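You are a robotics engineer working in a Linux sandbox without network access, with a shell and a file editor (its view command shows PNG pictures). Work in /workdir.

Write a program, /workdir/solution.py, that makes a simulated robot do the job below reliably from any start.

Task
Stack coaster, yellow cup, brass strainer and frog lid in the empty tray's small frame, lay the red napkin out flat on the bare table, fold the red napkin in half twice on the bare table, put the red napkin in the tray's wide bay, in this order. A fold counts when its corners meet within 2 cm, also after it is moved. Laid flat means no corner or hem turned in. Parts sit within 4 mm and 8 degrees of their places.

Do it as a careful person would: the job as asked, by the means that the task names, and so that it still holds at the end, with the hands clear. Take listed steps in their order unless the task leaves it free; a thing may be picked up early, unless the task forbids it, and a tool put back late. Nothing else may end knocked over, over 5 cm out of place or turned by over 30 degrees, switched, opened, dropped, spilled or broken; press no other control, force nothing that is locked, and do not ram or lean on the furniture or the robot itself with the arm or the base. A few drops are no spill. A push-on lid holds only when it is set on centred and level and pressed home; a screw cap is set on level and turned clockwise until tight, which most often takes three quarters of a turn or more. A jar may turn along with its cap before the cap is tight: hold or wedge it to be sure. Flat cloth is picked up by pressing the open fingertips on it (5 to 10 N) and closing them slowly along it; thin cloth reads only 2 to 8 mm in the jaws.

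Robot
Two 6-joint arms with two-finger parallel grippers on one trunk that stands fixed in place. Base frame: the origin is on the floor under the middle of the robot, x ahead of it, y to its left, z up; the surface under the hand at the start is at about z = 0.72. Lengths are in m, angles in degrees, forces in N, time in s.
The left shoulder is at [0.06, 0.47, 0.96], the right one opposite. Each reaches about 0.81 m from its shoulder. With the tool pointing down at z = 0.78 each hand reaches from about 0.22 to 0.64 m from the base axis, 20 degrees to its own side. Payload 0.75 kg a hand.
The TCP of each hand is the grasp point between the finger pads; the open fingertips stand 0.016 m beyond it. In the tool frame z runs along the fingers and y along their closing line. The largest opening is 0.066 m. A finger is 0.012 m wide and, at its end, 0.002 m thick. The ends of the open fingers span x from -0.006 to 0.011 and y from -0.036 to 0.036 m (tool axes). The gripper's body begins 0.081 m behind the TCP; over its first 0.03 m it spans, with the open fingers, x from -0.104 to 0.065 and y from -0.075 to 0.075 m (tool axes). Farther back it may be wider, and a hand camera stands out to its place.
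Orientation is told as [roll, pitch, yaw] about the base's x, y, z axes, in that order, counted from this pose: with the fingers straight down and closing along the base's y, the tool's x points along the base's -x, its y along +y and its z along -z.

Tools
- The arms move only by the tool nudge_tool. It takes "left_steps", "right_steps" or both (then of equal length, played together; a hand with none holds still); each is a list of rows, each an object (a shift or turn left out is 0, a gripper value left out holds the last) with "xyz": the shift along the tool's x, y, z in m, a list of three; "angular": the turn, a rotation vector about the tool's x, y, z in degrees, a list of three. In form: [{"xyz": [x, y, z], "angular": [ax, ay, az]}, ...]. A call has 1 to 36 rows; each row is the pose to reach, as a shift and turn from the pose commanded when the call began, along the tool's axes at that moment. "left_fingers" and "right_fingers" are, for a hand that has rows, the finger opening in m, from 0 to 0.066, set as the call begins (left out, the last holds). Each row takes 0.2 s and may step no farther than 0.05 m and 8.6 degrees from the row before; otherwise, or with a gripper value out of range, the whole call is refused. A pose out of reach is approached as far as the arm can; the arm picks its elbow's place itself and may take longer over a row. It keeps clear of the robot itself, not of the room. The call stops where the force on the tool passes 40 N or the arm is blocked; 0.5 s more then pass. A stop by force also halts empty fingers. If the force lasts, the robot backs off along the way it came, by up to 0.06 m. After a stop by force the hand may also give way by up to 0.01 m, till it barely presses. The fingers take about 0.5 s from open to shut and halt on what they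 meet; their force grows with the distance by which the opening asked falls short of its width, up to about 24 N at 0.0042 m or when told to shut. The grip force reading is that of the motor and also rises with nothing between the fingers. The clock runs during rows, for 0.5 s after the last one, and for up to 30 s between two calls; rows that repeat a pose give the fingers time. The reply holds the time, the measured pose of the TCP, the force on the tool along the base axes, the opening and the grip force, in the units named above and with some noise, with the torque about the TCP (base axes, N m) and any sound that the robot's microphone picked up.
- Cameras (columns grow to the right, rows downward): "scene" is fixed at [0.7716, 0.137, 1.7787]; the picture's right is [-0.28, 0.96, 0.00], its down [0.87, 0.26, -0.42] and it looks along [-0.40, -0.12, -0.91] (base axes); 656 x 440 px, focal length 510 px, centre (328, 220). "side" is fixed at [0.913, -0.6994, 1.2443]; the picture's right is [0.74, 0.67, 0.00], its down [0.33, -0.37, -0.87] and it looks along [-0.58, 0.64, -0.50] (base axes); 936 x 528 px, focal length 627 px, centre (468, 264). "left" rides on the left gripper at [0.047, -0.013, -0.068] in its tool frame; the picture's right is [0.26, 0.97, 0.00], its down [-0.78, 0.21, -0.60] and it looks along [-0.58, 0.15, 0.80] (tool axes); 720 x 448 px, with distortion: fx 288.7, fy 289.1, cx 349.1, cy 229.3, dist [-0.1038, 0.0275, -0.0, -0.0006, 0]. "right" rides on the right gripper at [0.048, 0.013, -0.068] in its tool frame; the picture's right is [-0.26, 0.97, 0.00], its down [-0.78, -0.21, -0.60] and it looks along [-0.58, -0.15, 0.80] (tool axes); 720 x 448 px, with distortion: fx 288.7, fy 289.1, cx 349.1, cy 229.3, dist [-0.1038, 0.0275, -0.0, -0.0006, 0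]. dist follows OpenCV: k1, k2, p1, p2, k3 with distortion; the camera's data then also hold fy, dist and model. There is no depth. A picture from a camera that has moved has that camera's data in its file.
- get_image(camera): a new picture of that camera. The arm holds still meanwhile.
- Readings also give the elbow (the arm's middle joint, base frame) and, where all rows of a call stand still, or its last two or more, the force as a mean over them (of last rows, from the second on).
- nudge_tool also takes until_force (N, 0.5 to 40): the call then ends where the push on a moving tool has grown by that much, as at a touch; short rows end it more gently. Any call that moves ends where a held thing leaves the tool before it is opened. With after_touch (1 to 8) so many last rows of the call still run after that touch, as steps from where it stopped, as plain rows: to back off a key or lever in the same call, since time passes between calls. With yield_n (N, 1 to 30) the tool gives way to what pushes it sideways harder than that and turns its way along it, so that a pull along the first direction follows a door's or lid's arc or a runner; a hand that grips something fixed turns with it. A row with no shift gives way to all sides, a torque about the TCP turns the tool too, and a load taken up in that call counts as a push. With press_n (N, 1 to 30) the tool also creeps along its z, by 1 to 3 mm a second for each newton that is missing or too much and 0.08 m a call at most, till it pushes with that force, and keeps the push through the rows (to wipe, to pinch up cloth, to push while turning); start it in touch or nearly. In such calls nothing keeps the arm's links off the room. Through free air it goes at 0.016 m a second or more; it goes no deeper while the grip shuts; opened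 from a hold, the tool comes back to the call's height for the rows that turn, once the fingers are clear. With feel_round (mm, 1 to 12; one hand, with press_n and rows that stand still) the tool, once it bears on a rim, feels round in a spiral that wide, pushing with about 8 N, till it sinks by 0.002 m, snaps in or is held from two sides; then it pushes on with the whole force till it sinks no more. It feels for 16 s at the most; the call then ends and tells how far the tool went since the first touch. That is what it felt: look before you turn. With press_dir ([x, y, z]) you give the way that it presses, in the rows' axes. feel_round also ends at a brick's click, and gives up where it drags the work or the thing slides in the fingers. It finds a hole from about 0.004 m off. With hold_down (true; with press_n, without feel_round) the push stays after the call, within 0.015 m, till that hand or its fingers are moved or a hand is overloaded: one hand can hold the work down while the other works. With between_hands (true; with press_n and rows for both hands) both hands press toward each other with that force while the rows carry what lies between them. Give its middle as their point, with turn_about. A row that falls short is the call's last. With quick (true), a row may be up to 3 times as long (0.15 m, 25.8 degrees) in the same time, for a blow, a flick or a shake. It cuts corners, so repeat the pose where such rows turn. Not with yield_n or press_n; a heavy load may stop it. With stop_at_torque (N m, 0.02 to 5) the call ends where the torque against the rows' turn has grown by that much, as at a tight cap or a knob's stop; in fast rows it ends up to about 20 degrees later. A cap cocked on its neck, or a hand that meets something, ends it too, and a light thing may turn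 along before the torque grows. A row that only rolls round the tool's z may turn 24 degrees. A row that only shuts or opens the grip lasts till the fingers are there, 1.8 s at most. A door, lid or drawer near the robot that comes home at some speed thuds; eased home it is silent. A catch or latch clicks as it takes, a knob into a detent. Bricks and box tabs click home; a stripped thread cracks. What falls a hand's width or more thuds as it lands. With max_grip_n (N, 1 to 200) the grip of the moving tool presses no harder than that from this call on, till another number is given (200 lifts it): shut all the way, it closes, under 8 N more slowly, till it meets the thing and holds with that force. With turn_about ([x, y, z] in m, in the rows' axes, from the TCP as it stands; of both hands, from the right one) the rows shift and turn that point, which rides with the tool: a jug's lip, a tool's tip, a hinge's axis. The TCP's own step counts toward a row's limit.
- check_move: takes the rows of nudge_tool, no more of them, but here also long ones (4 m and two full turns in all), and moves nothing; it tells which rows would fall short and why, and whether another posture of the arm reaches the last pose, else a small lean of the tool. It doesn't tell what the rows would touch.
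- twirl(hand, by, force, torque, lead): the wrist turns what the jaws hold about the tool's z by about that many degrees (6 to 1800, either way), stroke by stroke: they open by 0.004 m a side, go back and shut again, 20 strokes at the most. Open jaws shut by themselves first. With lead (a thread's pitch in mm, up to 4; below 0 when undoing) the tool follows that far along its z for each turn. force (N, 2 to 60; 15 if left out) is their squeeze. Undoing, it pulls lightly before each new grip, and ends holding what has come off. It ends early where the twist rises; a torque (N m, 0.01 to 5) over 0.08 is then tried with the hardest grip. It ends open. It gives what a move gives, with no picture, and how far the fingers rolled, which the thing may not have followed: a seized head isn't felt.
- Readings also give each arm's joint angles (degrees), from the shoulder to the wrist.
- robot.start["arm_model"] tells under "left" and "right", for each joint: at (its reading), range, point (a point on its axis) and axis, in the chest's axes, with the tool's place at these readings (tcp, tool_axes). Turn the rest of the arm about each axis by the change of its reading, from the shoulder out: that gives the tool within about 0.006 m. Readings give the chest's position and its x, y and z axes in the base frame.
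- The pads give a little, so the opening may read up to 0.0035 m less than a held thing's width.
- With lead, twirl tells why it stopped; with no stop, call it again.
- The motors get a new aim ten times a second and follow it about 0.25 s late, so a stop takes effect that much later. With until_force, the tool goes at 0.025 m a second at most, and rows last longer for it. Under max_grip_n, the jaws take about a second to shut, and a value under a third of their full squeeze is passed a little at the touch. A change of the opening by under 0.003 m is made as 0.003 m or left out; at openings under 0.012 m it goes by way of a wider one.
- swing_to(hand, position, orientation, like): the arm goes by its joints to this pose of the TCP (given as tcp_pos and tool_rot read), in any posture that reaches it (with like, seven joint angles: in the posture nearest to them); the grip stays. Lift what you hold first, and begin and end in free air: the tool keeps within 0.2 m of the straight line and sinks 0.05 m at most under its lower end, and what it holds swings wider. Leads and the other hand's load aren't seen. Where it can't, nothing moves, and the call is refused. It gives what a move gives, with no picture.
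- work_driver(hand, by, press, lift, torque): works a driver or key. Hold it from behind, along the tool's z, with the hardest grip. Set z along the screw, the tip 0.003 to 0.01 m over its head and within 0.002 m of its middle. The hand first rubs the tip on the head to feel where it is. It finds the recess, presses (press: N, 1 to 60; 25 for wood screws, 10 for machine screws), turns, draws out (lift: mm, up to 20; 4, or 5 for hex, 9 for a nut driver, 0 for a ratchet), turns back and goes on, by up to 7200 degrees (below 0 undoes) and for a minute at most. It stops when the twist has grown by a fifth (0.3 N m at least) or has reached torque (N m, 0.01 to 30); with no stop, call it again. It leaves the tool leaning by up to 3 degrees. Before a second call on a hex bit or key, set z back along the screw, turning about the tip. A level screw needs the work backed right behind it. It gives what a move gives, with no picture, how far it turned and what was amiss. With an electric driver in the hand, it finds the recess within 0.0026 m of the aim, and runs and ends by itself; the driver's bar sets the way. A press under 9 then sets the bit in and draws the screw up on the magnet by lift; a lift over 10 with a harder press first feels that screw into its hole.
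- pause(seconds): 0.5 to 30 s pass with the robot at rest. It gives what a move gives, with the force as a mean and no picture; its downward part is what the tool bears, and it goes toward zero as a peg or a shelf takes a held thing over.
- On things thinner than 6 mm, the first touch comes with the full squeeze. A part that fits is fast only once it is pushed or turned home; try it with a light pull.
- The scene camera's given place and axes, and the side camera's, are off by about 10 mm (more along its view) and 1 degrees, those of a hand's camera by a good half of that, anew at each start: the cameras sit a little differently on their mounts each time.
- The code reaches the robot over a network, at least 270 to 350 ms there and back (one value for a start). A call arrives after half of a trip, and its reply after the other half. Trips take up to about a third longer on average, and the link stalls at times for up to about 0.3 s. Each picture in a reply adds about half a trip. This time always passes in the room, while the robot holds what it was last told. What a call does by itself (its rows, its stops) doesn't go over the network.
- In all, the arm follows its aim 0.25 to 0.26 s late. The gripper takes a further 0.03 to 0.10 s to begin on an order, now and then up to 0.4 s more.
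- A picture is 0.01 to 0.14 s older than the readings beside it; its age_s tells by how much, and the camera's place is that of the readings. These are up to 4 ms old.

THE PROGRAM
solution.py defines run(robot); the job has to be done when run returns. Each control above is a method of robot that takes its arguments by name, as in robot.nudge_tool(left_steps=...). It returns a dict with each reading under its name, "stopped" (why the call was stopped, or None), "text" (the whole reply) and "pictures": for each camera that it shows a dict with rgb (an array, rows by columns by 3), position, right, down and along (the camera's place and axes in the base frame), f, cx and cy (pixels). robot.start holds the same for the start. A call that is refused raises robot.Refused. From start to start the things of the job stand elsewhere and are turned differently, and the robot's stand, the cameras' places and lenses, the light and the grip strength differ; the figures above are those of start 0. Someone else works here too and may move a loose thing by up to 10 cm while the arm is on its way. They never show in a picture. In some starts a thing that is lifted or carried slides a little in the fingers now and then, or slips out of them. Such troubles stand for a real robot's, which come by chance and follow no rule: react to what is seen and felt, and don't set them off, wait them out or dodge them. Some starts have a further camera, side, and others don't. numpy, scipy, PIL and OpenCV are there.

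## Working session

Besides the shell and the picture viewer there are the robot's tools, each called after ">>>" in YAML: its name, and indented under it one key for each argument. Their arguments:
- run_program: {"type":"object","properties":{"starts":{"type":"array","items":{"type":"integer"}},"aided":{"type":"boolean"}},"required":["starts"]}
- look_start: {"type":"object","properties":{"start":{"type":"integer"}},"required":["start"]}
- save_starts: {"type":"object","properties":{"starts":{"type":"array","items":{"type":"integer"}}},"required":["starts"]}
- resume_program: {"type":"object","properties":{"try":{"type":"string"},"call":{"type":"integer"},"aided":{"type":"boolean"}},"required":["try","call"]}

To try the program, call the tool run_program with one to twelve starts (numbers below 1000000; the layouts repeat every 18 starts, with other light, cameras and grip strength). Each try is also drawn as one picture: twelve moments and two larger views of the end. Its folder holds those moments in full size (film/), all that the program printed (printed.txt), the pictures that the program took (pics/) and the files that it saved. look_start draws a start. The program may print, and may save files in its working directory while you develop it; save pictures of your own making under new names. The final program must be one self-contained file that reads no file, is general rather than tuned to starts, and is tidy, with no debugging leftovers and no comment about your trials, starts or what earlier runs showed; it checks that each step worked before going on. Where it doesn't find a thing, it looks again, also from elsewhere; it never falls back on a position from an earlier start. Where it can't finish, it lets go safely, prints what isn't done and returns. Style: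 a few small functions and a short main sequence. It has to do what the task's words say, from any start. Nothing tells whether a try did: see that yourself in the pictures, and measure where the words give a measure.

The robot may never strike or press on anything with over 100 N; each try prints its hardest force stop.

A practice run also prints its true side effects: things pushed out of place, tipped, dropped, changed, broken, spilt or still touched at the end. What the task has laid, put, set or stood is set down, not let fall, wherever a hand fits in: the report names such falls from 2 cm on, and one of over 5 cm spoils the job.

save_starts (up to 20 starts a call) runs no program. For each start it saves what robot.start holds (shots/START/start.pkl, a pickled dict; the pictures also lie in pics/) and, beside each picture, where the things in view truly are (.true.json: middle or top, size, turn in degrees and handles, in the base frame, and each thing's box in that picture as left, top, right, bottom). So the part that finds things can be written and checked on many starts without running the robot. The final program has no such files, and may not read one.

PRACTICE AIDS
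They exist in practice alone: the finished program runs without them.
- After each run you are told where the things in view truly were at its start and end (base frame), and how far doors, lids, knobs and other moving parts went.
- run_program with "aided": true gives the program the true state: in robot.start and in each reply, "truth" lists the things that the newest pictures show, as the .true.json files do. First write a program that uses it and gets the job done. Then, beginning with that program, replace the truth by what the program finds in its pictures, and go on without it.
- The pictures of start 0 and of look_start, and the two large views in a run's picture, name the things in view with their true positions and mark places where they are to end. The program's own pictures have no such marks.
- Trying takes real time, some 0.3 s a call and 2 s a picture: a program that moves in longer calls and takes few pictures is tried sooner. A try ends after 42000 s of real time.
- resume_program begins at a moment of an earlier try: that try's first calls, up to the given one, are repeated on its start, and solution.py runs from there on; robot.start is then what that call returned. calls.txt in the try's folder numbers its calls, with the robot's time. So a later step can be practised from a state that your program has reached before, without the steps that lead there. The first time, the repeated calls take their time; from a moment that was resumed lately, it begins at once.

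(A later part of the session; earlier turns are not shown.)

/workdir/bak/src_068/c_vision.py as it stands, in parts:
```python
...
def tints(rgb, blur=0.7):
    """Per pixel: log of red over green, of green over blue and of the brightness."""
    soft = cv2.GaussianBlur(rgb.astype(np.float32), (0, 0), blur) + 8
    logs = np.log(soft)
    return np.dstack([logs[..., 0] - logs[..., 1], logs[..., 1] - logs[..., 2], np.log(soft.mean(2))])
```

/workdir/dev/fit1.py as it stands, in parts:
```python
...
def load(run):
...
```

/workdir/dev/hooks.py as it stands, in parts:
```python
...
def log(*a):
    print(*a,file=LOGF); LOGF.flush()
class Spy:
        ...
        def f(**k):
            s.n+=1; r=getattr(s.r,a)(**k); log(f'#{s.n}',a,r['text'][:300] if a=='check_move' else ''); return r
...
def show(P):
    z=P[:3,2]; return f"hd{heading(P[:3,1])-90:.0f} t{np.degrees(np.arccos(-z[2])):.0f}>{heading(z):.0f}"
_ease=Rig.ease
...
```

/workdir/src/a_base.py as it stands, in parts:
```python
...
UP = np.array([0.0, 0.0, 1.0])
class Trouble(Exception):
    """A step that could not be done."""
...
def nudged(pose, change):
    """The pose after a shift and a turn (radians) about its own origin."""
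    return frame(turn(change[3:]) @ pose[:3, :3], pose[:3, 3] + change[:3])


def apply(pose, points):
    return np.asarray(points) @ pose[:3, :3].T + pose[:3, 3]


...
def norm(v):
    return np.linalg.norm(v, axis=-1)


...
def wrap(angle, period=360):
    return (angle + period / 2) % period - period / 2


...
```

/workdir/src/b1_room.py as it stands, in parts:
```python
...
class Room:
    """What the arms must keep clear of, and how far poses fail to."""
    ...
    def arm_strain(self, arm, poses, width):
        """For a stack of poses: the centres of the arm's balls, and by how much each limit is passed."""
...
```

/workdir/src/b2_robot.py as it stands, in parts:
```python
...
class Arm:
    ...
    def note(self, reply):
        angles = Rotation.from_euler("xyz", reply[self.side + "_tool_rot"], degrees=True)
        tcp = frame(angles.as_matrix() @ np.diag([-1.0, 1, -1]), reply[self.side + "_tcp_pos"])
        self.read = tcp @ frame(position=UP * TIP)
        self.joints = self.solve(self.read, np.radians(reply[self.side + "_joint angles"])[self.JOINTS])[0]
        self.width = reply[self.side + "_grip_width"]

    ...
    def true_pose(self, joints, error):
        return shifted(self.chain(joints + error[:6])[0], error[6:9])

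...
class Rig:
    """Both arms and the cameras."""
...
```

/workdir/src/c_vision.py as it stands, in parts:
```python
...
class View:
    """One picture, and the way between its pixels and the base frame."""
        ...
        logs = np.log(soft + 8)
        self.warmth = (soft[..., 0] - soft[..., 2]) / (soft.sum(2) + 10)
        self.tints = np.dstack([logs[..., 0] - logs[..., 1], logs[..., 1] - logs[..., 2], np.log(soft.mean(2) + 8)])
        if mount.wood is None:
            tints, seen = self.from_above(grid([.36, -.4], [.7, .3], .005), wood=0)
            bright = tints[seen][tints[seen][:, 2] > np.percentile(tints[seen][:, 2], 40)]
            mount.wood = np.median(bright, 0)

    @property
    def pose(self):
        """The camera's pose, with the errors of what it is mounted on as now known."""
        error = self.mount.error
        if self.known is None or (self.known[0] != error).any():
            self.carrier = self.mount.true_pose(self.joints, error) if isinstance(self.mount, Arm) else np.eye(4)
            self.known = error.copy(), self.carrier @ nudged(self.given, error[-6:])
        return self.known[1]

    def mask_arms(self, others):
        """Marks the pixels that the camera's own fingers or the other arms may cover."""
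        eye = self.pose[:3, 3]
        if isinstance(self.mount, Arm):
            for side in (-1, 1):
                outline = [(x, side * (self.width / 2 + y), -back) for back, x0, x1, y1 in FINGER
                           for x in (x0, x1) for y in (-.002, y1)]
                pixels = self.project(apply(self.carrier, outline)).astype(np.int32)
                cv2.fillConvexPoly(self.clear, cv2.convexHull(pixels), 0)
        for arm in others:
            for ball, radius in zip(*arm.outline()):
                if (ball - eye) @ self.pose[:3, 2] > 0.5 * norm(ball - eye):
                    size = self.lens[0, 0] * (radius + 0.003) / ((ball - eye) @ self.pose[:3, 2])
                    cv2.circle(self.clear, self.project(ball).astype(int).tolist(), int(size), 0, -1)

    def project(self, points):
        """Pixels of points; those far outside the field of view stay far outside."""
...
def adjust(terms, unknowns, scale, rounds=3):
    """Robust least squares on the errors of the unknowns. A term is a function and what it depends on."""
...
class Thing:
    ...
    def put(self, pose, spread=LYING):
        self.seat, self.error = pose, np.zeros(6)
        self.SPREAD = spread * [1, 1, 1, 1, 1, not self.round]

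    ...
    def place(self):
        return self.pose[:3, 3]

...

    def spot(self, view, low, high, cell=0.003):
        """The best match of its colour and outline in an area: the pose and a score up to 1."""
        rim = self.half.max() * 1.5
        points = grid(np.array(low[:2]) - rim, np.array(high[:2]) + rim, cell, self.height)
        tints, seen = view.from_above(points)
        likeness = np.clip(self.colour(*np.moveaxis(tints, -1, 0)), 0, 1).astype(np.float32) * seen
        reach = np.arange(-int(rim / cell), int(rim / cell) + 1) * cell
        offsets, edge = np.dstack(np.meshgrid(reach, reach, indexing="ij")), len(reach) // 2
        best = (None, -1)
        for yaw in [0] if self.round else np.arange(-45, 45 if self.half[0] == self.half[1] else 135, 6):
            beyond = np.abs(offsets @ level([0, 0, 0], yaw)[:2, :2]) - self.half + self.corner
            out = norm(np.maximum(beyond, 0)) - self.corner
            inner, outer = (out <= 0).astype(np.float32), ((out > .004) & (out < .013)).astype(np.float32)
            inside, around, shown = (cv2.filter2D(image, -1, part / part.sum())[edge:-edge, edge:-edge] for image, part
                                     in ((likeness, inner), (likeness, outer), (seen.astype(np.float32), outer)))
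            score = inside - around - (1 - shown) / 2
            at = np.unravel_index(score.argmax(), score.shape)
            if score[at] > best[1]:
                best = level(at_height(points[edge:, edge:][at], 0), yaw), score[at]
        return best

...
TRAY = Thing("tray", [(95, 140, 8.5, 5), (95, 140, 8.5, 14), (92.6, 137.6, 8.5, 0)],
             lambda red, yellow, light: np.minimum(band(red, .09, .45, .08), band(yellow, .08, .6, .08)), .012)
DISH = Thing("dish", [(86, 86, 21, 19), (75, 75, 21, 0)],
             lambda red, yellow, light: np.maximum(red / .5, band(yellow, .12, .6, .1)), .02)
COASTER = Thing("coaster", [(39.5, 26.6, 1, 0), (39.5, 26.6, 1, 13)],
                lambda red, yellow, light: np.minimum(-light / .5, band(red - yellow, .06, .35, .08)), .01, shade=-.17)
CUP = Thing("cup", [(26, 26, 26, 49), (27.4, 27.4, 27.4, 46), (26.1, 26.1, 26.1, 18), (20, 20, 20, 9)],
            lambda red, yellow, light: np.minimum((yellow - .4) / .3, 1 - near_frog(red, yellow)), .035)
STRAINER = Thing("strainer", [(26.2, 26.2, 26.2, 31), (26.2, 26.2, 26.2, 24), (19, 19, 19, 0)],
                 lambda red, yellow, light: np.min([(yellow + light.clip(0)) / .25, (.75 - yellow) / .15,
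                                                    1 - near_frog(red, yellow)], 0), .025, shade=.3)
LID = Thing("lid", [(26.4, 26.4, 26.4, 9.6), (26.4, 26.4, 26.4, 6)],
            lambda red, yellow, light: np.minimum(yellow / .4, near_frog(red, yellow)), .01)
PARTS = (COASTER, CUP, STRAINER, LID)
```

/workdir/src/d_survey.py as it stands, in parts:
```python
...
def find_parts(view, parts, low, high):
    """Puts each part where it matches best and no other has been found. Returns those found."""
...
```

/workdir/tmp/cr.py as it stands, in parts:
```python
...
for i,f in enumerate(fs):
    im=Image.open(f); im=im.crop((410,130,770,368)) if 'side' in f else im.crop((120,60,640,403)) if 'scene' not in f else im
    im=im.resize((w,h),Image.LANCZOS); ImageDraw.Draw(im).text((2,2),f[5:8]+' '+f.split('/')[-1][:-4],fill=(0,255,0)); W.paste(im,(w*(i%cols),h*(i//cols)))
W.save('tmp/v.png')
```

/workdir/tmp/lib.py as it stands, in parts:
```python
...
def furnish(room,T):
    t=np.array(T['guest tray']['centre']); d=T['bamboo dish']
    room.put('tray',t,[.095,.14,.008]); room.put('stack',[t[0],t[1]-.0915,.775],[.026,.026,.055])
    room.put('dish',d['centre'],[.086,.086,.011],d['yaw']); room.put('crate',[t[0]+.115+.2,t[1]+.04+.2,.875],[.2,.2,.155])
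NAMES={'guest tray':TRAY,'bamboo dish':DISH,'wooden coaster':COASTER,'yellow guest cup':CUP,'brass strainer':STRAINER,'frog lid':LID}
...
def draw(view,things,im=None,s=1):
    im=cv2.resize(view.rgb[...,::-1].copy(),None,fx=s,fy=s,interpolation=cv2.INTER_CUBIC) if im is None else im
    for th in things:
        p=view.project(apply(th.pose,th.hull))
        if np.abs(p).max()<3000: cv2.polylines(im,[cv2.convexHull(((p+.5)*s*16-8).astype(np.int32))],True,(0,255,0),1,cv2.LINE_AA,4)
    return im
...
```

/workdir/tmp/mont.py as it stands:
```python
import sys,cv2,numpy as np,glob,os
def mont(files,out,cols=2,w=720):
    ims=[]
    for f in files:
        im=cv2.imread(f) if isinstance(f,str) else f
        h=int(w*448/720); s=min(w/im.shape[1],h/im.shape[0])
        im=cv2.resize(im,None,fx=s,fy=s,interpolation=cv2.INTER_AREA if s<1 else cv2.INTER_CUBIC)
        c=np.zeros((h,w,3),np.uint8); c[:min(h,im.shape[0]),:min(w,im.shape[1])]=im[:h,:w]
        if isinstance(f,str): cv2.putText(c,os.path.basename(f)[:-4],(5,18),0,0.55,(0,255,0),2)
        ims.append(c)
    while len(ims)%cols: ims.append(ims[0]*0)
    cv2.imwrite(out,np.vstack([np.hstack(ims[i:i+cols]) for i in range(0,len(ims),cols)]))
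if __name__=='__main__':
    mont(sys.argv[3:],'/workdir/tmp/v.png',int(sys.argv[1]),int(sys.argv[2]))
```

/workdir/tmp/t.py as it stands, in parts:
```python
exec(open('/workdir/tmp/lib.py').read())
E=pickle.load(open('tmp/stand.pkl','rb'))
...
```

```bash
cd /workdir; sed -i 's/np.arccos(-z\[2\])/np.arccos(min(1,-z[2]))/' dev/hooks.py; for s in 1 4; do grep -B2 -A3 -iE "force.*(stop|pass)|stopped|40" runs/069_start$s/dev.txt | grep -E "^#" | grep -iE "force|block" | cut -c1-420; done; grep -h "RES STRAIN\|Trouble" runs/069*/dev.txt | head; grep -E "^#|ease" runs/069_start0/dev.txt | cut -c1-200 | grep -v pic
```

```text
#6 t=13.3 rt=19 12 {} l:[0.4196, 0.3131, 0.923][-3.8, 5.6, 28.6] F[0.0, 0.2, -1.2] w0.0661 r:[0.3878, 0.0199, 0.8377][0.1, -37.9, 64.6] F[5.7, 7.5, -4.0] w0.0661 stopped in row 12 (left hand): the force on the tool passed its limit at 40 N (the readings are from after the stop); the commanded pose is now the measured one ['stopped in row 12 (left hand): the force on the tool passed its limit at 40 N (the readings are
#6 t=15.1 rt=23 12 {} l:[0.4169, 0.2961, 0.9222][-4.4, 5.4, 29.5] F[-4.3, 0.8, 1.8] w0.066 r:[0.4038, -0.0638, 0.8361][0.7, -35.7, 67.6] F[7.3, 6.7, -5.0] w0.066 stopped in row 12 (left hand): the force on the tool passed its limit at 40 N (the readings are from after the stop); the commanded pose is now the measured one ['stopped in row 12 (left hand): the force on the tool passed its limit at 40 N (the readings are
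   ease 0.0 ['hd-70 t0>-139', 'hd70 tnan>177']
#1 t=3.9 rt=2 15 {'left_fingers': 0.066, 'right_fingers': 0.066} l:[0.1608, 0.2218, 0.9852][0.7, 0.0, -70.1] F[3.6, -6.4, 0.2] w0.0659 r:[0.1608, -0.2199, 0.987][-0.3, -0.2, 70.0] F[1.8, 7.0, 1.7] w0.
   ease 0.0 ['hd0 tnan>-56', 'hd30 t35>30']
#3 t=10.1 rt=7 21 {} l:[0.3486, 0.3315, 0.9735][-0.8, 0.6, 0.4] F[-5.5, 2.3, -2.1] w0.0659 r:[0.2237, -0.0124, 0.8923][-0.7, -34.8, 30.4] F[-0.7, -8.6, 1.4] w0.0659  
   ease 0.2 ['hd40 t10>-140', 'hd71 t36>72']
#6 t=14.8 rt=12 12 {} l:[0.3712, 0.3535, 0.8822][0.1, 10.2, 40.2] F[-0.2, -0.1, 2.0] w0.0659 r:[0.3297, 0.0022, 0.839][1.9, -35.8, 69.6] F[-5.2, -7.0, 1.4] w0.0659  
   ease 0.0 ['hd-20 t15>-20', 'hd-240 t20>120']
#9 t=20.4 rt=17 18 {} l:[0.3223, 0.2853, 0.8338][0.6, -14.8, -20.8] F[1.0, -0.4, 3.3] w0.0659 r:[0.3553, 0.0105, 0.8484][0.0, -19.9, 120.3] F[-8.7, -10.7, 0.1] w0.0659  
   ease 0.0 ['hd-70 t10>110', 'hd-260 t5>100']
#12 t=25.7 rt=25 16 {} l:[0.3614, 0.3057, 0.9023][-0.1, 9.8, -69.8] F[-6.6, 3.5, -1.1] w0.0659 r:[0.3721, -0.2838, 0.8757][-0.1, -6.0, 100.1] F[7.9, 4.4, -3.0] w0.0659  
   ease 0.4 ['hd-30 t32>-29', 'hd0 tnan>-48']
#15 t=33.1 rt=31 27 {} l:[0.4647, 0.2166, 0.865][0.3, -31.8, -29.9] F[-5.1, 4.1, 1.9] w0.0659 r:[0.3696, -0.2731, 0.9357][-0.2, 0.2, 0.1] F[0.1, 0.6, -4.3] w0.0659  
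   ease 0.3 ['hd-100 t30>-100', 'hd-45 t15>-45']
#18 t=38.6 rt=37 18 {} l:[0.3759, 0.1692, 0.8463][0.4, -29.9, -100.4] F[-7.2, 3.5, 0.4] w0.0659 r:[0.348, -0.2502, 0.8408][-0.2, -15.1, -45.1] F[0.6, 0.0, 2.6] w0.0659  
   ease 0.0 ['hd-30 t15>-30', 'hd20 t20>-160']
#21 t=44.8 rt=44 21 {} l:[0.3048, 0.0676, 0.8415][0.7, -15.0, -30.1] F[-3.0, 7.5, 1.1] w0.0659 r:[0.4188, -0.2561, 0.8565][0.3, 20.2, 19.6] F[-8.8, -4.8, 0.2] w0.0659  
   ease 0.0 ['hd-70 t0>21', 'hd70 tnan>57']
#24 t=49.9 rt=48 16 {'left_fingers': 0.066, 'right_fingers': 0.066} l:[0.1607, 0.2223, 0.9861][-0.2, -0.4, -70.2] F[3.9, -5.7, 0.4] w0.0659 r:[0.1597, -0.2221, 0.9849][-0.8, 0.1, 70.3] F[3.3, 6.3, 1.0
```

```bash
cd /workdir && cat >> tmp/lib.py <<'E'
from PIL import Image
class Fake:
    def __init__(s,start): s.start=start
def loadrun(run):
    start,P=pickle.load(open(run+'/log.pkl','rb')); rig=Rig(Fake(start)); V=[]; T={t['name']:t for t in start.get('truth',[])}
    for n,cam,last,pic,tr in P:
        for a in rig.arms: a.note(last)
        T.update({t['name']:t for t in tr or []})
        m=rig.stand if cam=='scene' else getattr(rig,cam,None)
        if m is None: continue
        v=View({**pic,'rgb':np.array(Image.open(f'{run}/pics/{n:03d}_{cam}.png').convert('RGB'))},m,[a for a in rig.arms if a is not m]); v.n=n; v.T=dict(T); V.append(v)
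    return rig,V,T
E
grep -h "RES" runs/069_start1/dev.txt runs/069_start4/dev.txt | cut -c1-80; python3 - <<'E'
exec(open('/workdir/tmp/lib.py').read())
rig,V,T=loadrun('runs/069_start1')
v=[v for v in V if v.n==7][0]; a=v.mount; P=a.true_pose(v.joints,a.error)
t=np.array(T['guest tray']['centre']); r=Room(); r.boxes={}; r.put('c',[t[0]+.144+.2,t[1]+.031+.2,.875],[.2,.2,.155])
b,o=r.arm_strain(a,P[None],.066); print(o[0,-len(r.RADII):]*1000-7)
mont([f'runs/069_start1/pics/{v.n:03d}_{v.mount.side}.png' for v in V],'tmp/v.png',4,480)
E
```

```text
RES guest tray [17, 6]
RES bamboo dish [17, 8]
RES wooden coaster [15, 9]
RES yellow guest cup [14, 9]
RES brass strainer [13, 9]
RES frog lid [16, 6]
RES crate [137, 32, 310]
RES guest tray [13, -10]
RES bamboo dish [16, -11]
RES wooden coaster [16, -7]
RES yellow guest cup [14, -6]
RES brass strainer [14, -7]
RES frog lid [16, -11]
RES crate [143, 35, 310]Traceback (most recent call last):
  File "<stdin>", line 2, in <module>
  File "<string>", line 35, in loadrun
    fp = builtins.open(filename, "rb")
FileNotFoundError: [Errno 2] No such file or directory: 'runs/069_start1/pics/005_right.png'
```

View /workdir/tmp/v.png

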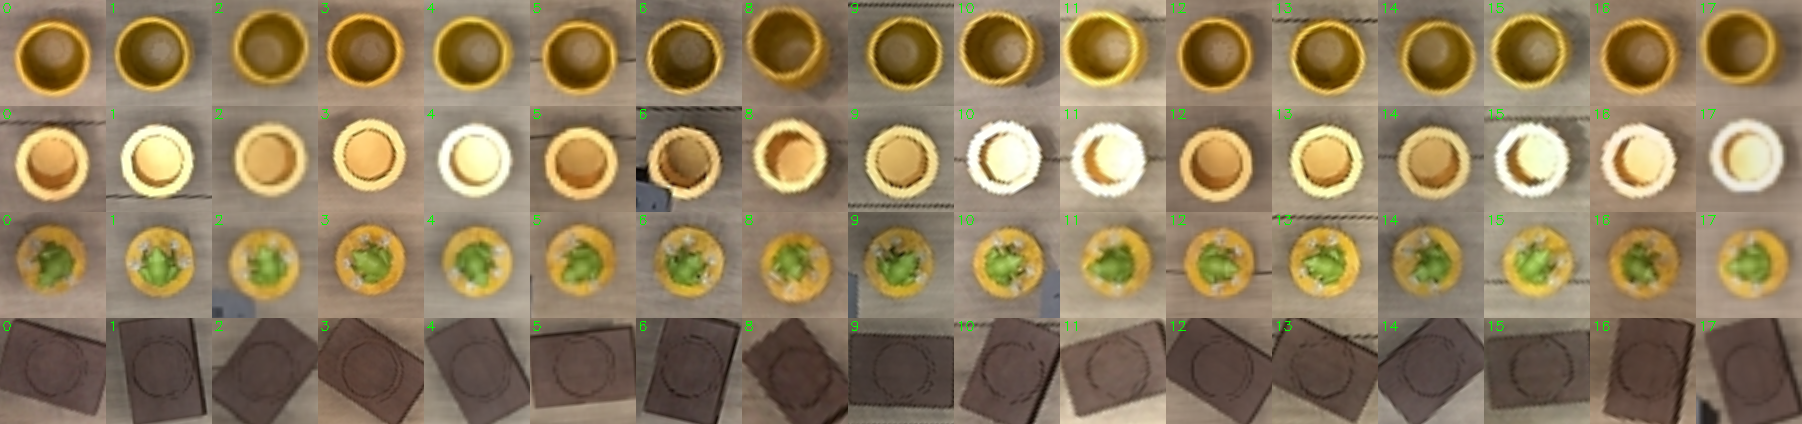

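```bash
cd /workdir && ls runs/069_start1/pics/*.png | xargs -n1 basename | tr '\n' ' '; head -12 runs/069_start1/calls.txt
```

```text
000_left.png 000_right.png 000_scene.png 000_side.png 002_scene.png 004_left.png 006_right.png 008_left.png 009_right.png 012_left.png 013_right.png 016_left.png 017_right.png 020_left.png 021_right.png 024_left.png 025_right.png 028_left.png 029_right.png 032_scene.png 1 3.8 s nudge_tool
2 4.1 s get_image
3 9.0 s nudge_tool
4 9.3 s get_image
5 9.8 s get_image
6 13.3 s nudge_tool
7 13.6 s get_image
8 14.1 s get_image
9 18.4 s nudge_tool
10 18.7 s get_image
11 19.2 s get_image
12 24.0 s nudge_tool
```

```bash
cd /workdir && python3 - <<'E'
s=open('/workdir/tmp/lib.py').read()
s=s.replace("    for n,cam,last,pic,tr in P:\n","    F=sorted([f for f in glob.glob(run+'/pics/*.png') if '/000_' not in f],key=lambda f:int(f.split('/')[-1].split('_')[0]))[-len(P):]\n    for (n,cam,last,pic,tr),f in zip(P,F):\n")
s=s.replace("Image.open(f'{run}/pics/{n:03d}_{cam}.png')","Image.open(f)").replace("v.n=n;","v.n=n; v.f=f;")
open('/workdir/tmp/lib.py','w').write(s)
E
python3 - <<'E'
exec(open('/workdir/tmp/lib.py').read())
rig,V,T=loadrun('runs/069_start1')
v=[v for v in V if v.n==7][0]; a=v.mount; P=a.true_pose(v.joints,a.error)
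t=np.array(T['guest tray']['centre']); r=Room(); r.boxes={}; r.put('c',[t[0]+.144+.2,t[1]+.031+.2,.875],[.2,.2,.155])
b,o=r.arm_strain(a,P[None],.066); print((o[0,-len(r.RADII):]*1000-7).round())
mont([v.f for v in V],'tmp/v.png',4,480)
E
```

```text
[-105. -118.  -97. -112.  -89. -106.  -79.  -73.  -77.  -89. -103. -107. -103. -106. -115. -129. -131. -135. -144. -148.  -35.   -1.   -8.  -68.  -81.  -96. -164. -234. -304. -375.]
```

View /workdir/tmp/v.png

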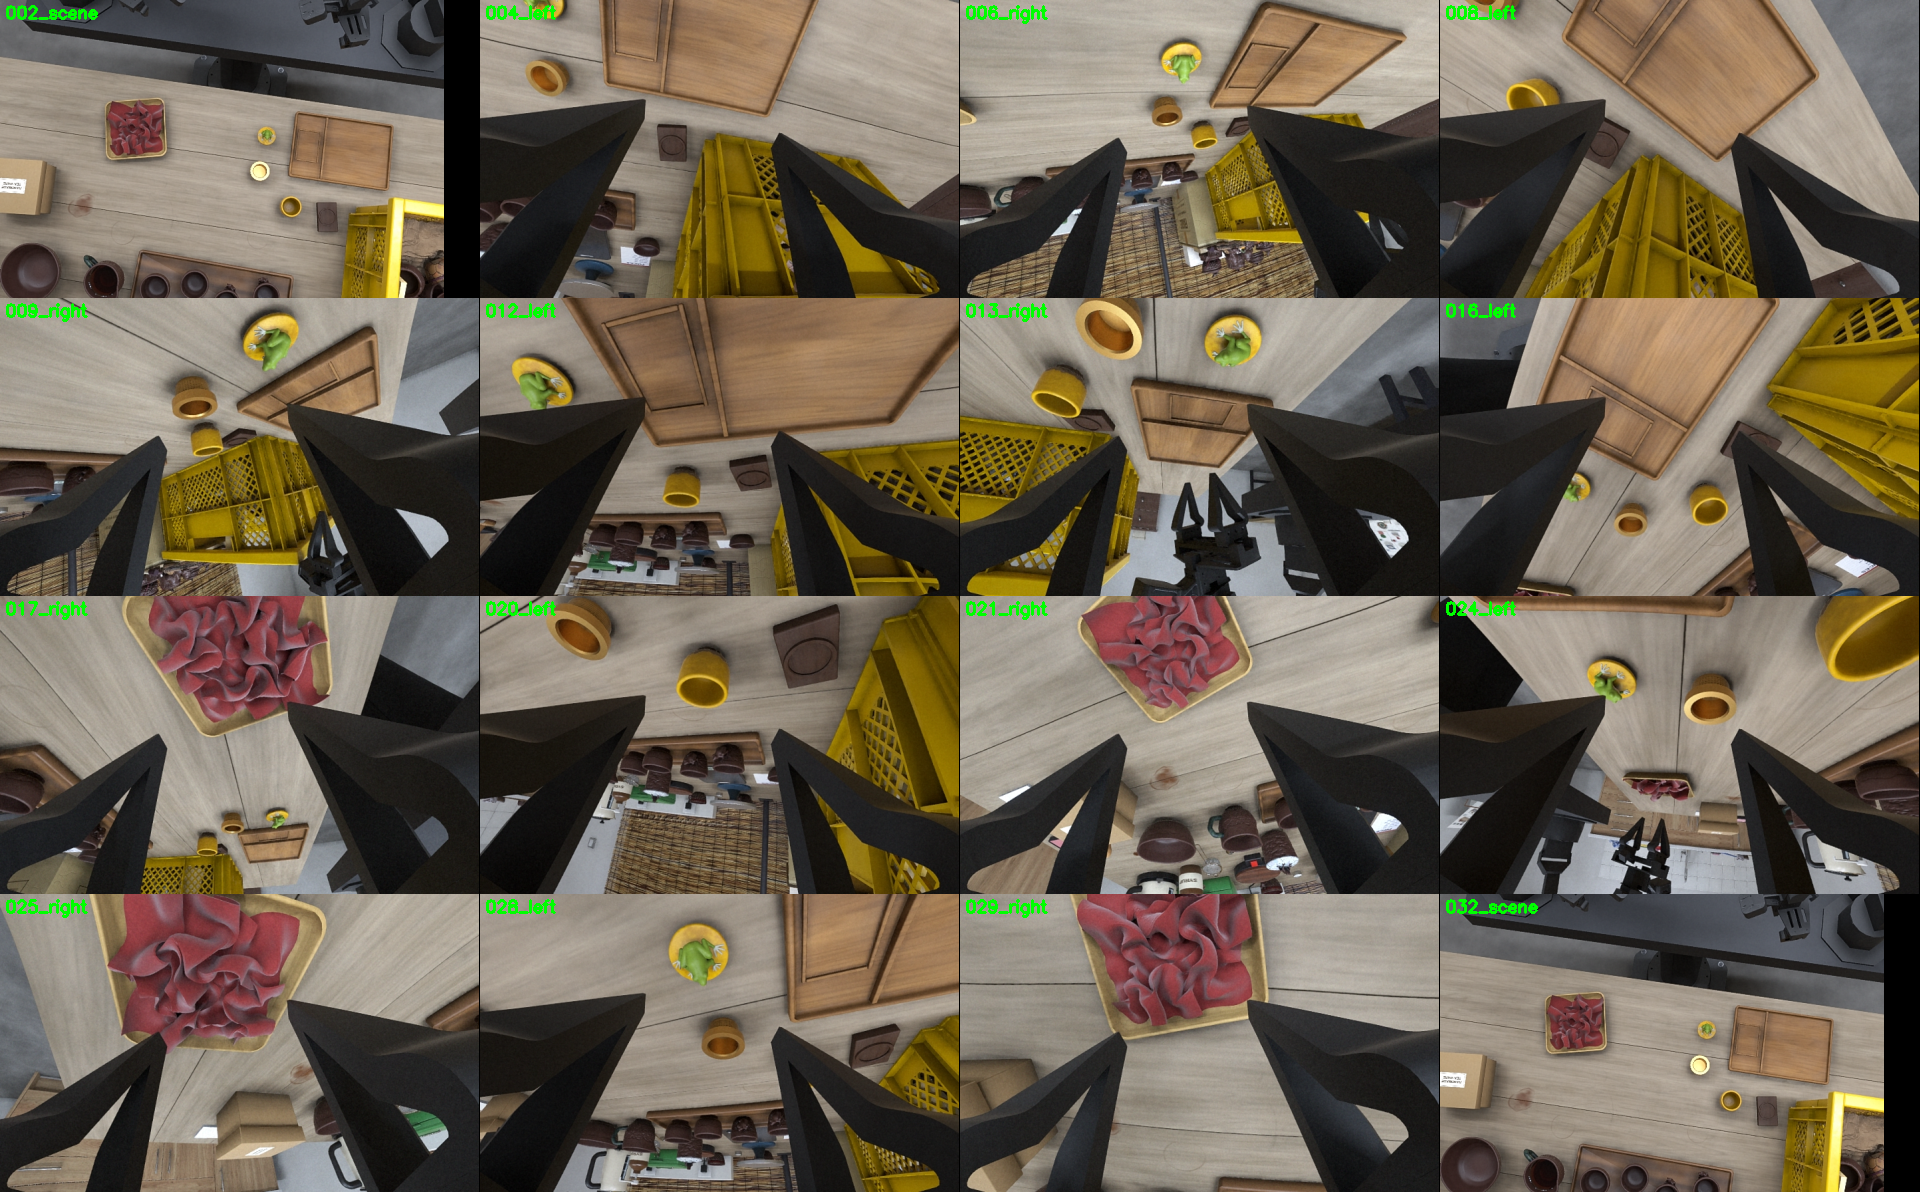

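```bash
cd /workdir && cat >> src/d_survey.py <<'E'


def fingertips(arm, views):
    """A term that ties a hand's camera to its open fingertips, which are dark in all its pictures."""
    view = views[0]
    light = np.percentile([view.tints[..., 2] for view in views], 70, axis=0)
    dark = np.argwhere(ndimage.binary_opening(light < arm.wood[2] - 0.65))[:, ::-1]
    tips = np.array([[.006, side * view.width / 2, 0] for side in (-1, 1)])

    def pixels(points):
        return view.project(apply(view.hand, points))

    near = [dark[norm(dark - pixel) < 60] for pixel in pixels(tips)]
    if not all(map(len, near)):
        raise Trouble(f"cannot see the {arm.side} fingertips")
    found = [part[np.argmax(part @ way)] for part, way in zip(near, pixels(tips + UP * .002) - pixels(tips))]
    return lambda: np.repeat(pixels(tips) - found, 25), arm


def sighting(thing, view):
    """A term that ties a thing to where its colour shows in a picture, or None."""
    if not view.shows(thing.place, 0.55):
        return None
    pose, score = thing.spot(view, thing.place - .06, thing.place + .06, cell=0.004, yaw=thing.yaw)
    pixel = view.project(pose[:3, 3] + UP * thing.height)
    return (lambda: view.project(thing.place + UP * thing.height) - pixel, view.mount, thing) if score > 0.6 else None


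def calibrate(rig, views):
    """Finds the errors of the arms and the cameras, together with the places of the things."""
    unknowns = [*rig.arms, rig.stand, *THINGS]
    tips = [fingertips(arm, [view for view in views if view.mount is arm]) for arm in rig.arms]
    adjust(tips, unknowns, 5)
    sightings = [term for view in views for thing in THINGS if (term := sighting(thing, view))]
    for scale in (12, 4):
        adjust(tips + sightings, unknowns, scale)
    for reach in (12, 8, 5, 3, 3):
        edges = [thing.edges(view, reach) for view in views for thing in THINGS if view.shows(thing.place, 0.55)]
        adjust(tips + [term for term, _ in edges], unknowns, max(reach / 5, 0.6), rounds=2)
    return np.mean([share for _, share in edges])
E
python3 - <<'E'
s=open('/workdir/src/c_vision.py').read()
s=s.replace("PARTS = (COASTER, CUP, STRAINER, LID)","PARTS = (COASTER, CUP, STRAINER, LID)\nTHINGS = (TRAY, DISH, *PARTS)")
s=s.replace('''    @property
    def pose(self):
        """The camera's pose, with the errors of what it is mounted on as now known."""
        error = self.mount.error
        if self.known is None or (self.known[0] != error).any():
            self.carrier = self.mount.true_pose(self.joints, error) if isinstance(self.mount, Arm) else np.eye(4)
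            self.known = error.copy(), self.carrier @ nudged(self.given, error[-6:])
        return self.known[1]
''','''    def poses(self):
        """The poses of the hand, if any, and of the camera, with the mount's errors as now known."""
        error = self.mount.error
        if self.known is None or (self.known[0] != error).any():
            hand = self.mount.true_pose(self.joints, error) if isinstance(self.mount, Arm) else np.eye(4)
            self.known = error.copy(), hand, hand @ nudged(self.given, error[-6:])
        return self.known[1:]

    hand = property(lambda self: self.poses()[0])
    pose = property(lambda self: self.poses()[1])

    def shows(self, point, within=9.0):
        """Whether a point falls on the picture; for a hand's camera, also whether it is this near."""
        near = norm(point - self.pose[:3, 3]) < within or isinstance(self.mount, Stand)
        return near and bool(np.all(np.abs(self.project(point) / self.clear.shape[::-1] - 0.5) < 0.55))
''').replace("apply(self.carrier, outline)","apply(self.hand, outline)")
s=s.replace("def spot(self, view, low, high, cell=0.003):","def spot(self, view, low, high, cell=0.003, yaw=None):")
s=s.replace("for yaw in [0] if self.round else np.arange(-45, 45 if self.half[0] == self.half[1] else 135, 6):",
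"turns = np.arange(-45, 45 if self.half[0] == self.half[1] else 135, 6) if yaw is None else [yaw - 5, yaw, yaw + 5]\n        for yaw in [0] if self.round else turns:")
open('/workdir/src/c_vision.py','w').write(s)
E
cat > tmp/t.py <<'E'
exec(open('/workdir/tmp/lib.py').read())
def rough(rig,v):
    for thing, low, high in ((TRAY, [.2, 0], [.65, .6]), (DISH, [.2, -.6], [.75, 0])): thing.put(thing.spot(v, low, high, cell=0.004)[0])
    find_parts(v, PARTS, [TRAY.place[0] - .14, DISH.place[1] + .13], TRAY.place + [.35, .02, 0])
for run in sys.argv[1:]:
    rig,V,T=loadrun(run); t0=time.time(); rough(rig,V[0]); t1=time.time()
    sh=calibrate(rig,V[:-1]); 
    E=np.array([(th.place-T[k]['centre'])[:2]*1000 for k,th in NAMES.items()])
    print(run[5:],f'{t1-t0:.1f}s {time.time()-t1:.1f}s share {sh:.2f} mean',E.mean(0).round(1),'rest',(E-E.mean(0)).round(1).tolist(),'yaw',[round(wrap(th.yaw-T[k]['yaw']-90,90),1) for k,th in list(NAMES.items())[:3]])
    for a in rig.arms: print('   ',np.degrees(a.error[:6]).round(1),(a.error[6:12]*1000).round(1),np.degrees(a.error[12:]).round(1),fingertips(a,[v for v in V if v.mount is a])[0]()[::25].round(1))
mont([draw(v,THINGS) for v in V[:16]],'tmp/v.png',4,480)
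E
python3 tmp/t.py runs/069_start{0,2,1}
```

```text
069_start0 0.5s 2.1s share 0.44 mean [-4.   3.1] rest [[-0.7, 0.1], [2.4, -6.4], [-0.6, 2.3], [1.6, 1.5], [-5.9, 4.3], [3.2, -1.9]] yaw [np.float64(0.7), np.float64(-3.2), np.float64(0.8)]
    [ 0.4  0.2  0.1 -2.6 -0.5 -0.3] [-7.5  0.   2.5 -5.  -1.4  5.5] [-0.   0.2 -0.4] [ 0.2  0.2 -0.2 -0. ]
    [-0.  -0.1  0.7 -2.   0.5  0.1] [-1.9  1.4  5.5 -1.1 -1.   0.4] [0.  0.6 0.2] [ 0.  -0.1 -0.1  0. ]
069_start2 0.6s 2.0s share 0.65 mean [  3.9 -11.1] rest [[-0.3, 3.8], [2.6, -15.9], [1.8, 3.2], [-1.2, 2.8], [-2.0, 2.8], [-1.0, 3.4]] yaw [np.float64(-0.2), np.float64(-0.7), np.float64(0.1)]
    [-0.1 -0.5  0.5  1.5 -0.8  3. ] [ 0.9 -2.4 -1.4 -4.   1.3  0.1] [ 0.1 -0.1  0.2] [ 1.7  0.2 -1.1  0. ]
    [-0.6 -0.3 -0.4  1.5 -0.4 -0.3] [-2.8 -7.9 -5.6  3.4 -1.2 -4.1] [ 0.1 -0.4 -0.4] [ 0.1  0.1 43.8 40.5]
069_start1 0.5s 2.4s share 0.71 mean [5.7 6. ] rest [[-2.1, -0.7], [4.0, -1.9], [-1.4, 1.9], [-0.5, 1.4], [-0.3, 0.5], [0.3, -1.2]] yaw [np.float64(0.5), np.float64(0.2), np.float64(0.2)]
    [ 0.3  0.3 -0.6 -2.9  0.2 -0.5] [-1.  -0.3 -2.7 -2.9 -0.4 -0.7] [-0.1  0.7 -0.6] [-0.1  0.1 -4.3  0. ]
    [ 0.2  0.1 -0.7  0.5 -1.2  3. ] [ 1.4  1.3 -4.3  1.2  4.  -1.8] [-0.5 -0.5  0.8] [ 5.9 -0.  50.2 18.3]
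```

View /workdir/tmp/v.png

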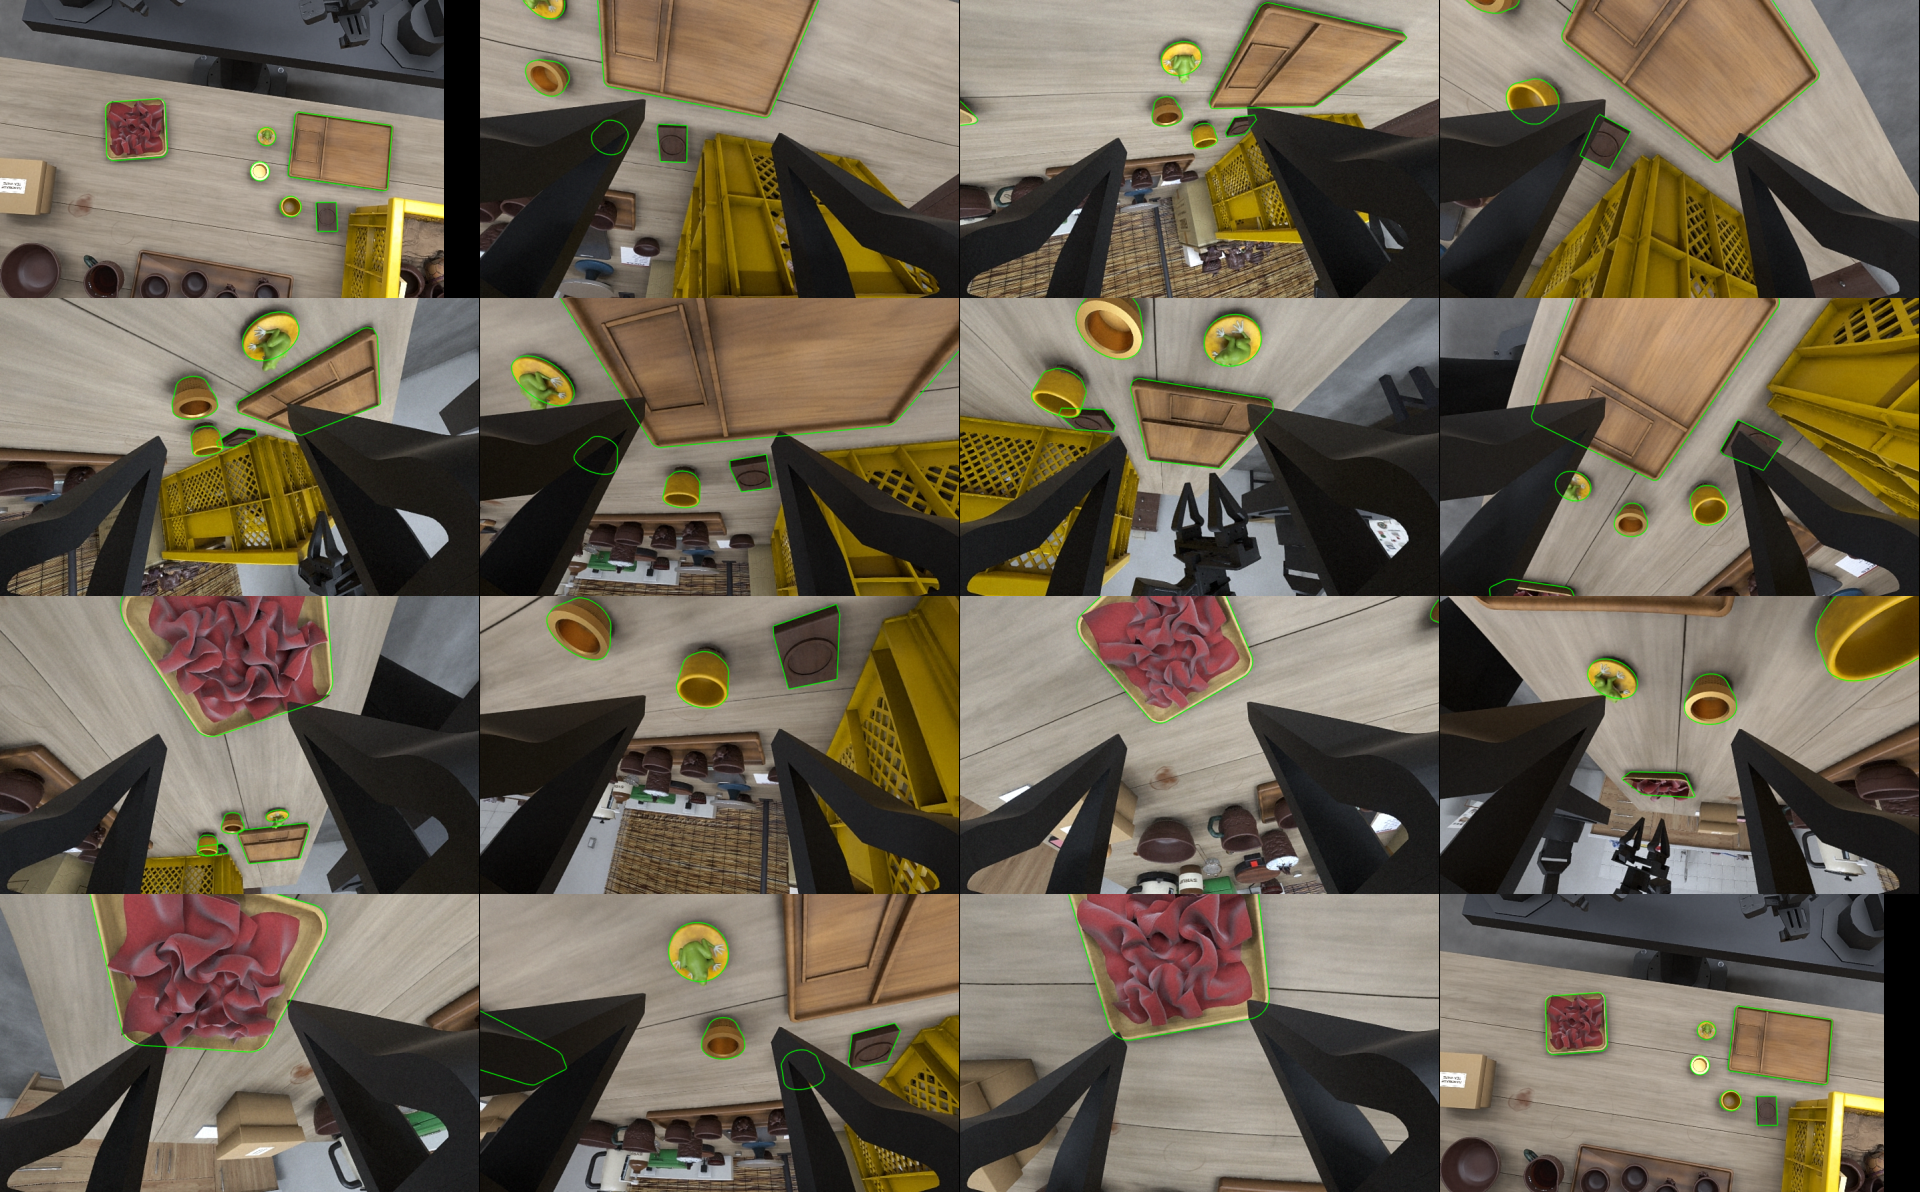

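```bash
cd /workdir && python3 - <<'E'
s=open('/workdir/src/d_survey.py').read()
s=s.replace('''    light = np.percentile([view.tints[..., 2] for view in views], 70, axis=0)
    dark = np.argwhere(ndimage.binary_opening(light < arm.wood[2] - 0.65))[:, ::-1]
''','''    light = np.sort([view.rgb.max(2) for view in views], 0)[-2]
    dark = np.argwhere(ndimage.binary_opening(light < 0.5 * np.exp(arm.wood[2])))[:, ::-1]
''')
s=s.replace('''    for scale in (12, 4):
        adjust(tips + sightings, unknowns, scale)
    for reach in (12, 8, 5, 3, 3):''','''    for scale in (12, 5, 2, 2):
        adjust(tips + sightings, unknowns, scale)
    for reach in (16, 12, 10, 8, 6, 5, 4, 3, 3):''')
open('/workdir/src/d_survey.py','w').write(s)
E
python3 tmp/t.py runs/069_start{1,2,3,4,5,7,8,9,12,13,16,0} | sed 's/np.float64//g'
```

```text
069_start1 0.5s 4.1s share 0.71 mean [5.9 5.9] rest [[-2.1, -0.7], [4.0, -2.1], [-1.5, 2.0], [-0.5, 1.5], [-0.2, 0.6], [0.4, -1.2]] yaw [(0.6), (0.2), (0.2)]
    [ 0.3  0.3 -0.7 -2.9  0.3 -0.5] [-0.9 -0.6 -2.8 -2.8 -0.4 -0.8] [-0.1  0.7 -0.6] [-0.1  0.1 -4.5  0. ]
    [ 0.1  0.2 -0.7  0.5 -1.2  3. ] [ 1.3  1.6 -3.6  1.4  3.4 -1.7] [-0.6 -0.5  0.8] [ 7.  -0.  -0.4  0.3]
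069_start2 0.6s 3.5s share 0.68 mean [ 4. -3.] rest [[-0.4, -0.1], [1.1, 0.1], [0.8, 0.7], [-0.9, 0.4], [-0.5, -0.8], [-0.2, -0.3]] yaw [(0.1), (-0.0), (0.4)]
    [-0.5 -0.4  0.3  1.5 -0.4  2.6] [ 1.2 -0.8 -3.1 -3.5 -0.3 -1.1] [-0.1 -0.3 -0.2] [ 6.2  0.2 -0.3  0.1]
    [-0.5 -0.4 -0.8  1.5 -0.3 -0.7] [-3.5 -5.8 -9.   2.3 -3.3 -2.6] [-0.1 -0.1 -0.4] [ 2.9  0.1 -0.2  0.1]
069_start3 0.5s 4.2s share 0.66 mean [1.9 4.4] rest [[-1.3, -0.1], [2.8, -1.4], [-1.2, 1.7], [-1.1, 0.9], [0.8, -0.2], [0.0, -0.8]] yaw [(0.3), (-0.2), (0.5)]
    [-0.3 -0.3  0.2 -0.2  0.1 -1.5] [ 0.2  0.8 -4.  -3.6  2.7 -1.4] [-0.5 -0.5 -1.5] [-0.1  0.4 -8.5 -0. ]
    [-0.1 -0.  -0.3  1.2 -1.7 -2. ] [-1.8 -0.8 -3.  -3.7  0.9 -4.6] [ 0.1  0.3 -1. ] [ 0.2  0.1 -4.5  7.3]
069_start4 0.6s 3.6s share 0.62 mean [-2.5  2.2] rest [[-1.5, -0.5], [2.4, -2.2], [-1.0, 2.2], [-0.6, 1.7], [-0.3, 0.3], [1.1, -1.6]] yaw [(0.4), (0.3), (0.9)]
    [ 0.3 -0.2  0.1 -2.1  3.  -3.5] [ 3.3 -1.4 -3.8 -8.3  4.5  1.9] [ 0.1  0.1 -0.2] [ 0.   0.1 -6.3  0. ]
    [ 0.2 -0.1 -0.2  0.1  1.5 -4.2] [ 2.6 -1.2 -3.1  0.1  4.2 -2. ] [-0.5  0.5  0.6] [ 6.4 -0.  -0.3  0.2]
069_start5 0.6s 3.2s share 0.63 mean [-8.   6.3] rest [[1.9, -0.3], [-15.2, -1.5], [3.1, 1.2], [3.7, 1.9], [4.0, -0.7], [2.6, -0.6]] yaw [(0.4), (0.1), (0.0)]
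    [ 0.5 -0.4  0.4 -2.7 -0.4 -1.1] [-7.6  2.5 -0.4 -2.5  6.3  7.2] [-0.1  0.2 -0.5] [ 0.1  0.1 -2.1 -0. ]
    [-0.2  0.1 -0.   1.9  1.4 -0.4] [ 2.5 -0.4  1.2 -9.5 -1.3  4.2] [-0.1 -0.2  0.6] [ 0.1 -0.  -0.1  0.1]
069_start7 0.5s 3.4s share 0.60 mean [6.1 1.1] rest [[-0.6, 0.7], [1.9, -3.1], [-1.3, 1.4], [-1.0, 1.4], [0.8, 0.3], [0.3, -0.7]] yaw [(0.2), (0.4), (0.1)]
    [ 0.3  0.2  0.3 -1.2 -2.7 -1.6] [-2.7  1.2  1.6 -1.8  3.5  1.9] [-0.7  0.7 -0.3] [ 0.1  0.1 -4.5  0. ]
    [-0.4  0.  -0.3  1.2 -0.3 -2. ] [ 3.9 -3.8 -2.1 -7.5 -1.   6. ] [-0.7 -0.1  0.9] [ 9.7 -0.1 -0.2  0.2]
069_start8 0.6s 3.7s share 0.63 mean [3.6 2.2] rest [[-1.6, -0.2], [2.8, -0.8], [-0.1, 1.7], [-1.1, 0.1], [-0.4, -0.4], [0.4, -0.3]] yaw [(0.3), (0.3), (0.3)]
    [ 0.2  0.3 -0.4 -1.9  0.3 -1.5] [-1.5 -1.5 -1.4 -1.2  2.9  2.2] [-0.1  0.6 -0.7] [ 0.1  0.1 -5.9 -0. ]
    [-0.1 -0.1 -0.4  1.2 -0.9 -4.1] [-0.3 -1.8 -3.7  3.1  3.1 -7.8] [ 0.1 -0.1 -0.1] [ 0.1  0.  -5.   0.1]
069_start9 0.4s 3.7s share 0.63 mean [ 1.3 -2.4] rest [[0.8, 1.8], [-2.8, -0.9], [3.8, -0.1], [0.3, -1.2], [-1.2, -0.1], [-1.0, 0.5]] yaw [(-0.4), (-0.8), (1.0)]
    [ 0.7 -0.  -0.2 -0.4 -2.7 -0. ] [-9.4  4.7 -1.  -7.8  1.3  4.7] [-0.1  0.8 -0.5] [ 0.1  0.2 -0.6 -0. ]
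    [-0.7  0.6 -0.3  0.6  2.3 -0.4] [ 5.  -1.3  0.1 -1.4 -1.6 -4.3] [-0.5  0.6  0.9] [ 2.7 -0.  -7.7  0.2]
069_start12 0.5s 3.9s share 0.66 mean [ 0.9 -6.1] rest [[2.0, 1.1], [-3.0, -3.3], [2.2, 0.5], [-1.2, 0.3], [-0.1, 1.3], [0.0, 0.2]] yaw [(-0.5), (-0.2), (-0.3)]
    [ 0.5 -0.1 -0.3 -0.3 -1.1 -1. ] [ -3.6  -2.1  -4.6  -4.2   0.1 -10.6] [ 0.3  0.7 -0.5] [ 0.   0.2 -6.5  0.1]
    [ 0.4  0.7 -0.3 -2.9  0.8 -1.1] [-3.6 -2.6  3.7 -5.3  5.6 -6. ] [0.1 0.  0.2] [ 0.2 -0.  -0.   0.1]
069_start13 0.5s 3.8s share 0.64 mean [-3.  -1.5] rest [[0.2, 0.9], [0.4, -1.6], [-0.9, -0.1], [0.0, -0.3], [0.3, -0.5], [-0.0, 1.5]] yaw [(-0.1), (-0.3), (0.4)]
    [-0.6 -0.7  0.2  2.3  1.4  0.4] [ 2.  -0.5 -5.3 -7.4 -2.2 -0.5] [-1.1 -0.2 -0.6] [-0.2  0.1 -9.6  0.1]
    [-0.5  0.  -0.4  1.2  1.4 -0.2] [-0.8 -4.7 -5.5  2.2  1.7 -7.2] [-0.   0.2  0.9] [ 0.1 -0.  -8.3  0.2]
069_start16 0.5s 4.1s share 0.64 mean [ 0.8 -2.5] rest [[0.7, 1.2], [-1.2, -2.5], [1.4, 1.4], [-0.2, -1.3], [-0.2, 0.6], [-0.4, 0.6]] yaw [(-0.3), (-0.3), (0.0)]
    [-0.9 -0.2  0.2  3.5 -0.2 -2.8] [ 2.3  1.9 -2.1 -5.4 -0.2 -4.2] [-0.2 -0.1 -0.3] [-0.1  0.1 -8.7  0.1]
    [ 0.3  0.1 -0.5 -1.9 -0.4 -4.3] [-6.4 -1.3 -4.  -3.4 -0.7 -6. ] [-0.1 -0.2  0.4] [ 6.1  0.  -0.1  0.2]
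069_start0 0.5s 3.4s share 0.61 mean [-5.1  2.6] rest [[-0.7, 0.9], [2.3, -2.1], [-1.0, 0.8], [-0.5, 0.3], [-0.1, 0.8], [-0.1, -0.7]] yaw [(0.1), (0.4), (0.4)]
    [ 1.   0.3  0.  -2.6 -0.5 -0.3] [-7.1  3.7  3.1 -5.1 -1.2  5.4] [ 0.1  0.3 -0.4] [ 0.2  0.2 -0.2 -0. ]
    [ 0.9 -0.  -0.4 -2.4  2.2 -2.8] [ 0.1  0.7 -3.5  1.2 -2.  -2.9] [-0.3  0.4  0.3] [ 6.3  0.1 -0.2  0.3]
```

```bash
cd /workdir && cat > tmp/t2.py <<'E'
exec(open('/workdir/tmp/lib.py').read())
ims=[]
for run in sys.argv[1:]:
    rig,V,T=loadrun(run)
    for a in rig.arms:
        vs=[v for v in V if v.mount is a]; f=fingertips(a,vs)[0]; v=vs[0]
        tips=np.array([[.006, s*v.width/2,0] for s in(-1,1)]); found=v.project(apply(v.hand,tips))-f()[::25].reshape(2,2)
        im=np.sort([v.rgb for v in vs],0)[-3]
        for p in found.round().astype(int):
            c=cv2.resize((255*(im[p[1]-14:p[1]+36,p[0]-25:p[0]+25,::-1]/255.)**.5).astype(np.uint8),None,fx=6,fy=6,interpolation=cv2.INTER_CUBIC); cv2.circle(c,(153,87),2,(0,255,0),-1); ims.append(c)
cv2.imwrite('tmp/v.png',np.vstack([np.hstack(ims[i:i+4]) for i in range(0,len(ims),4)]))
E
python3 tmp/t2.py runs/069_start{3,5}
```

```text
(no output)
```

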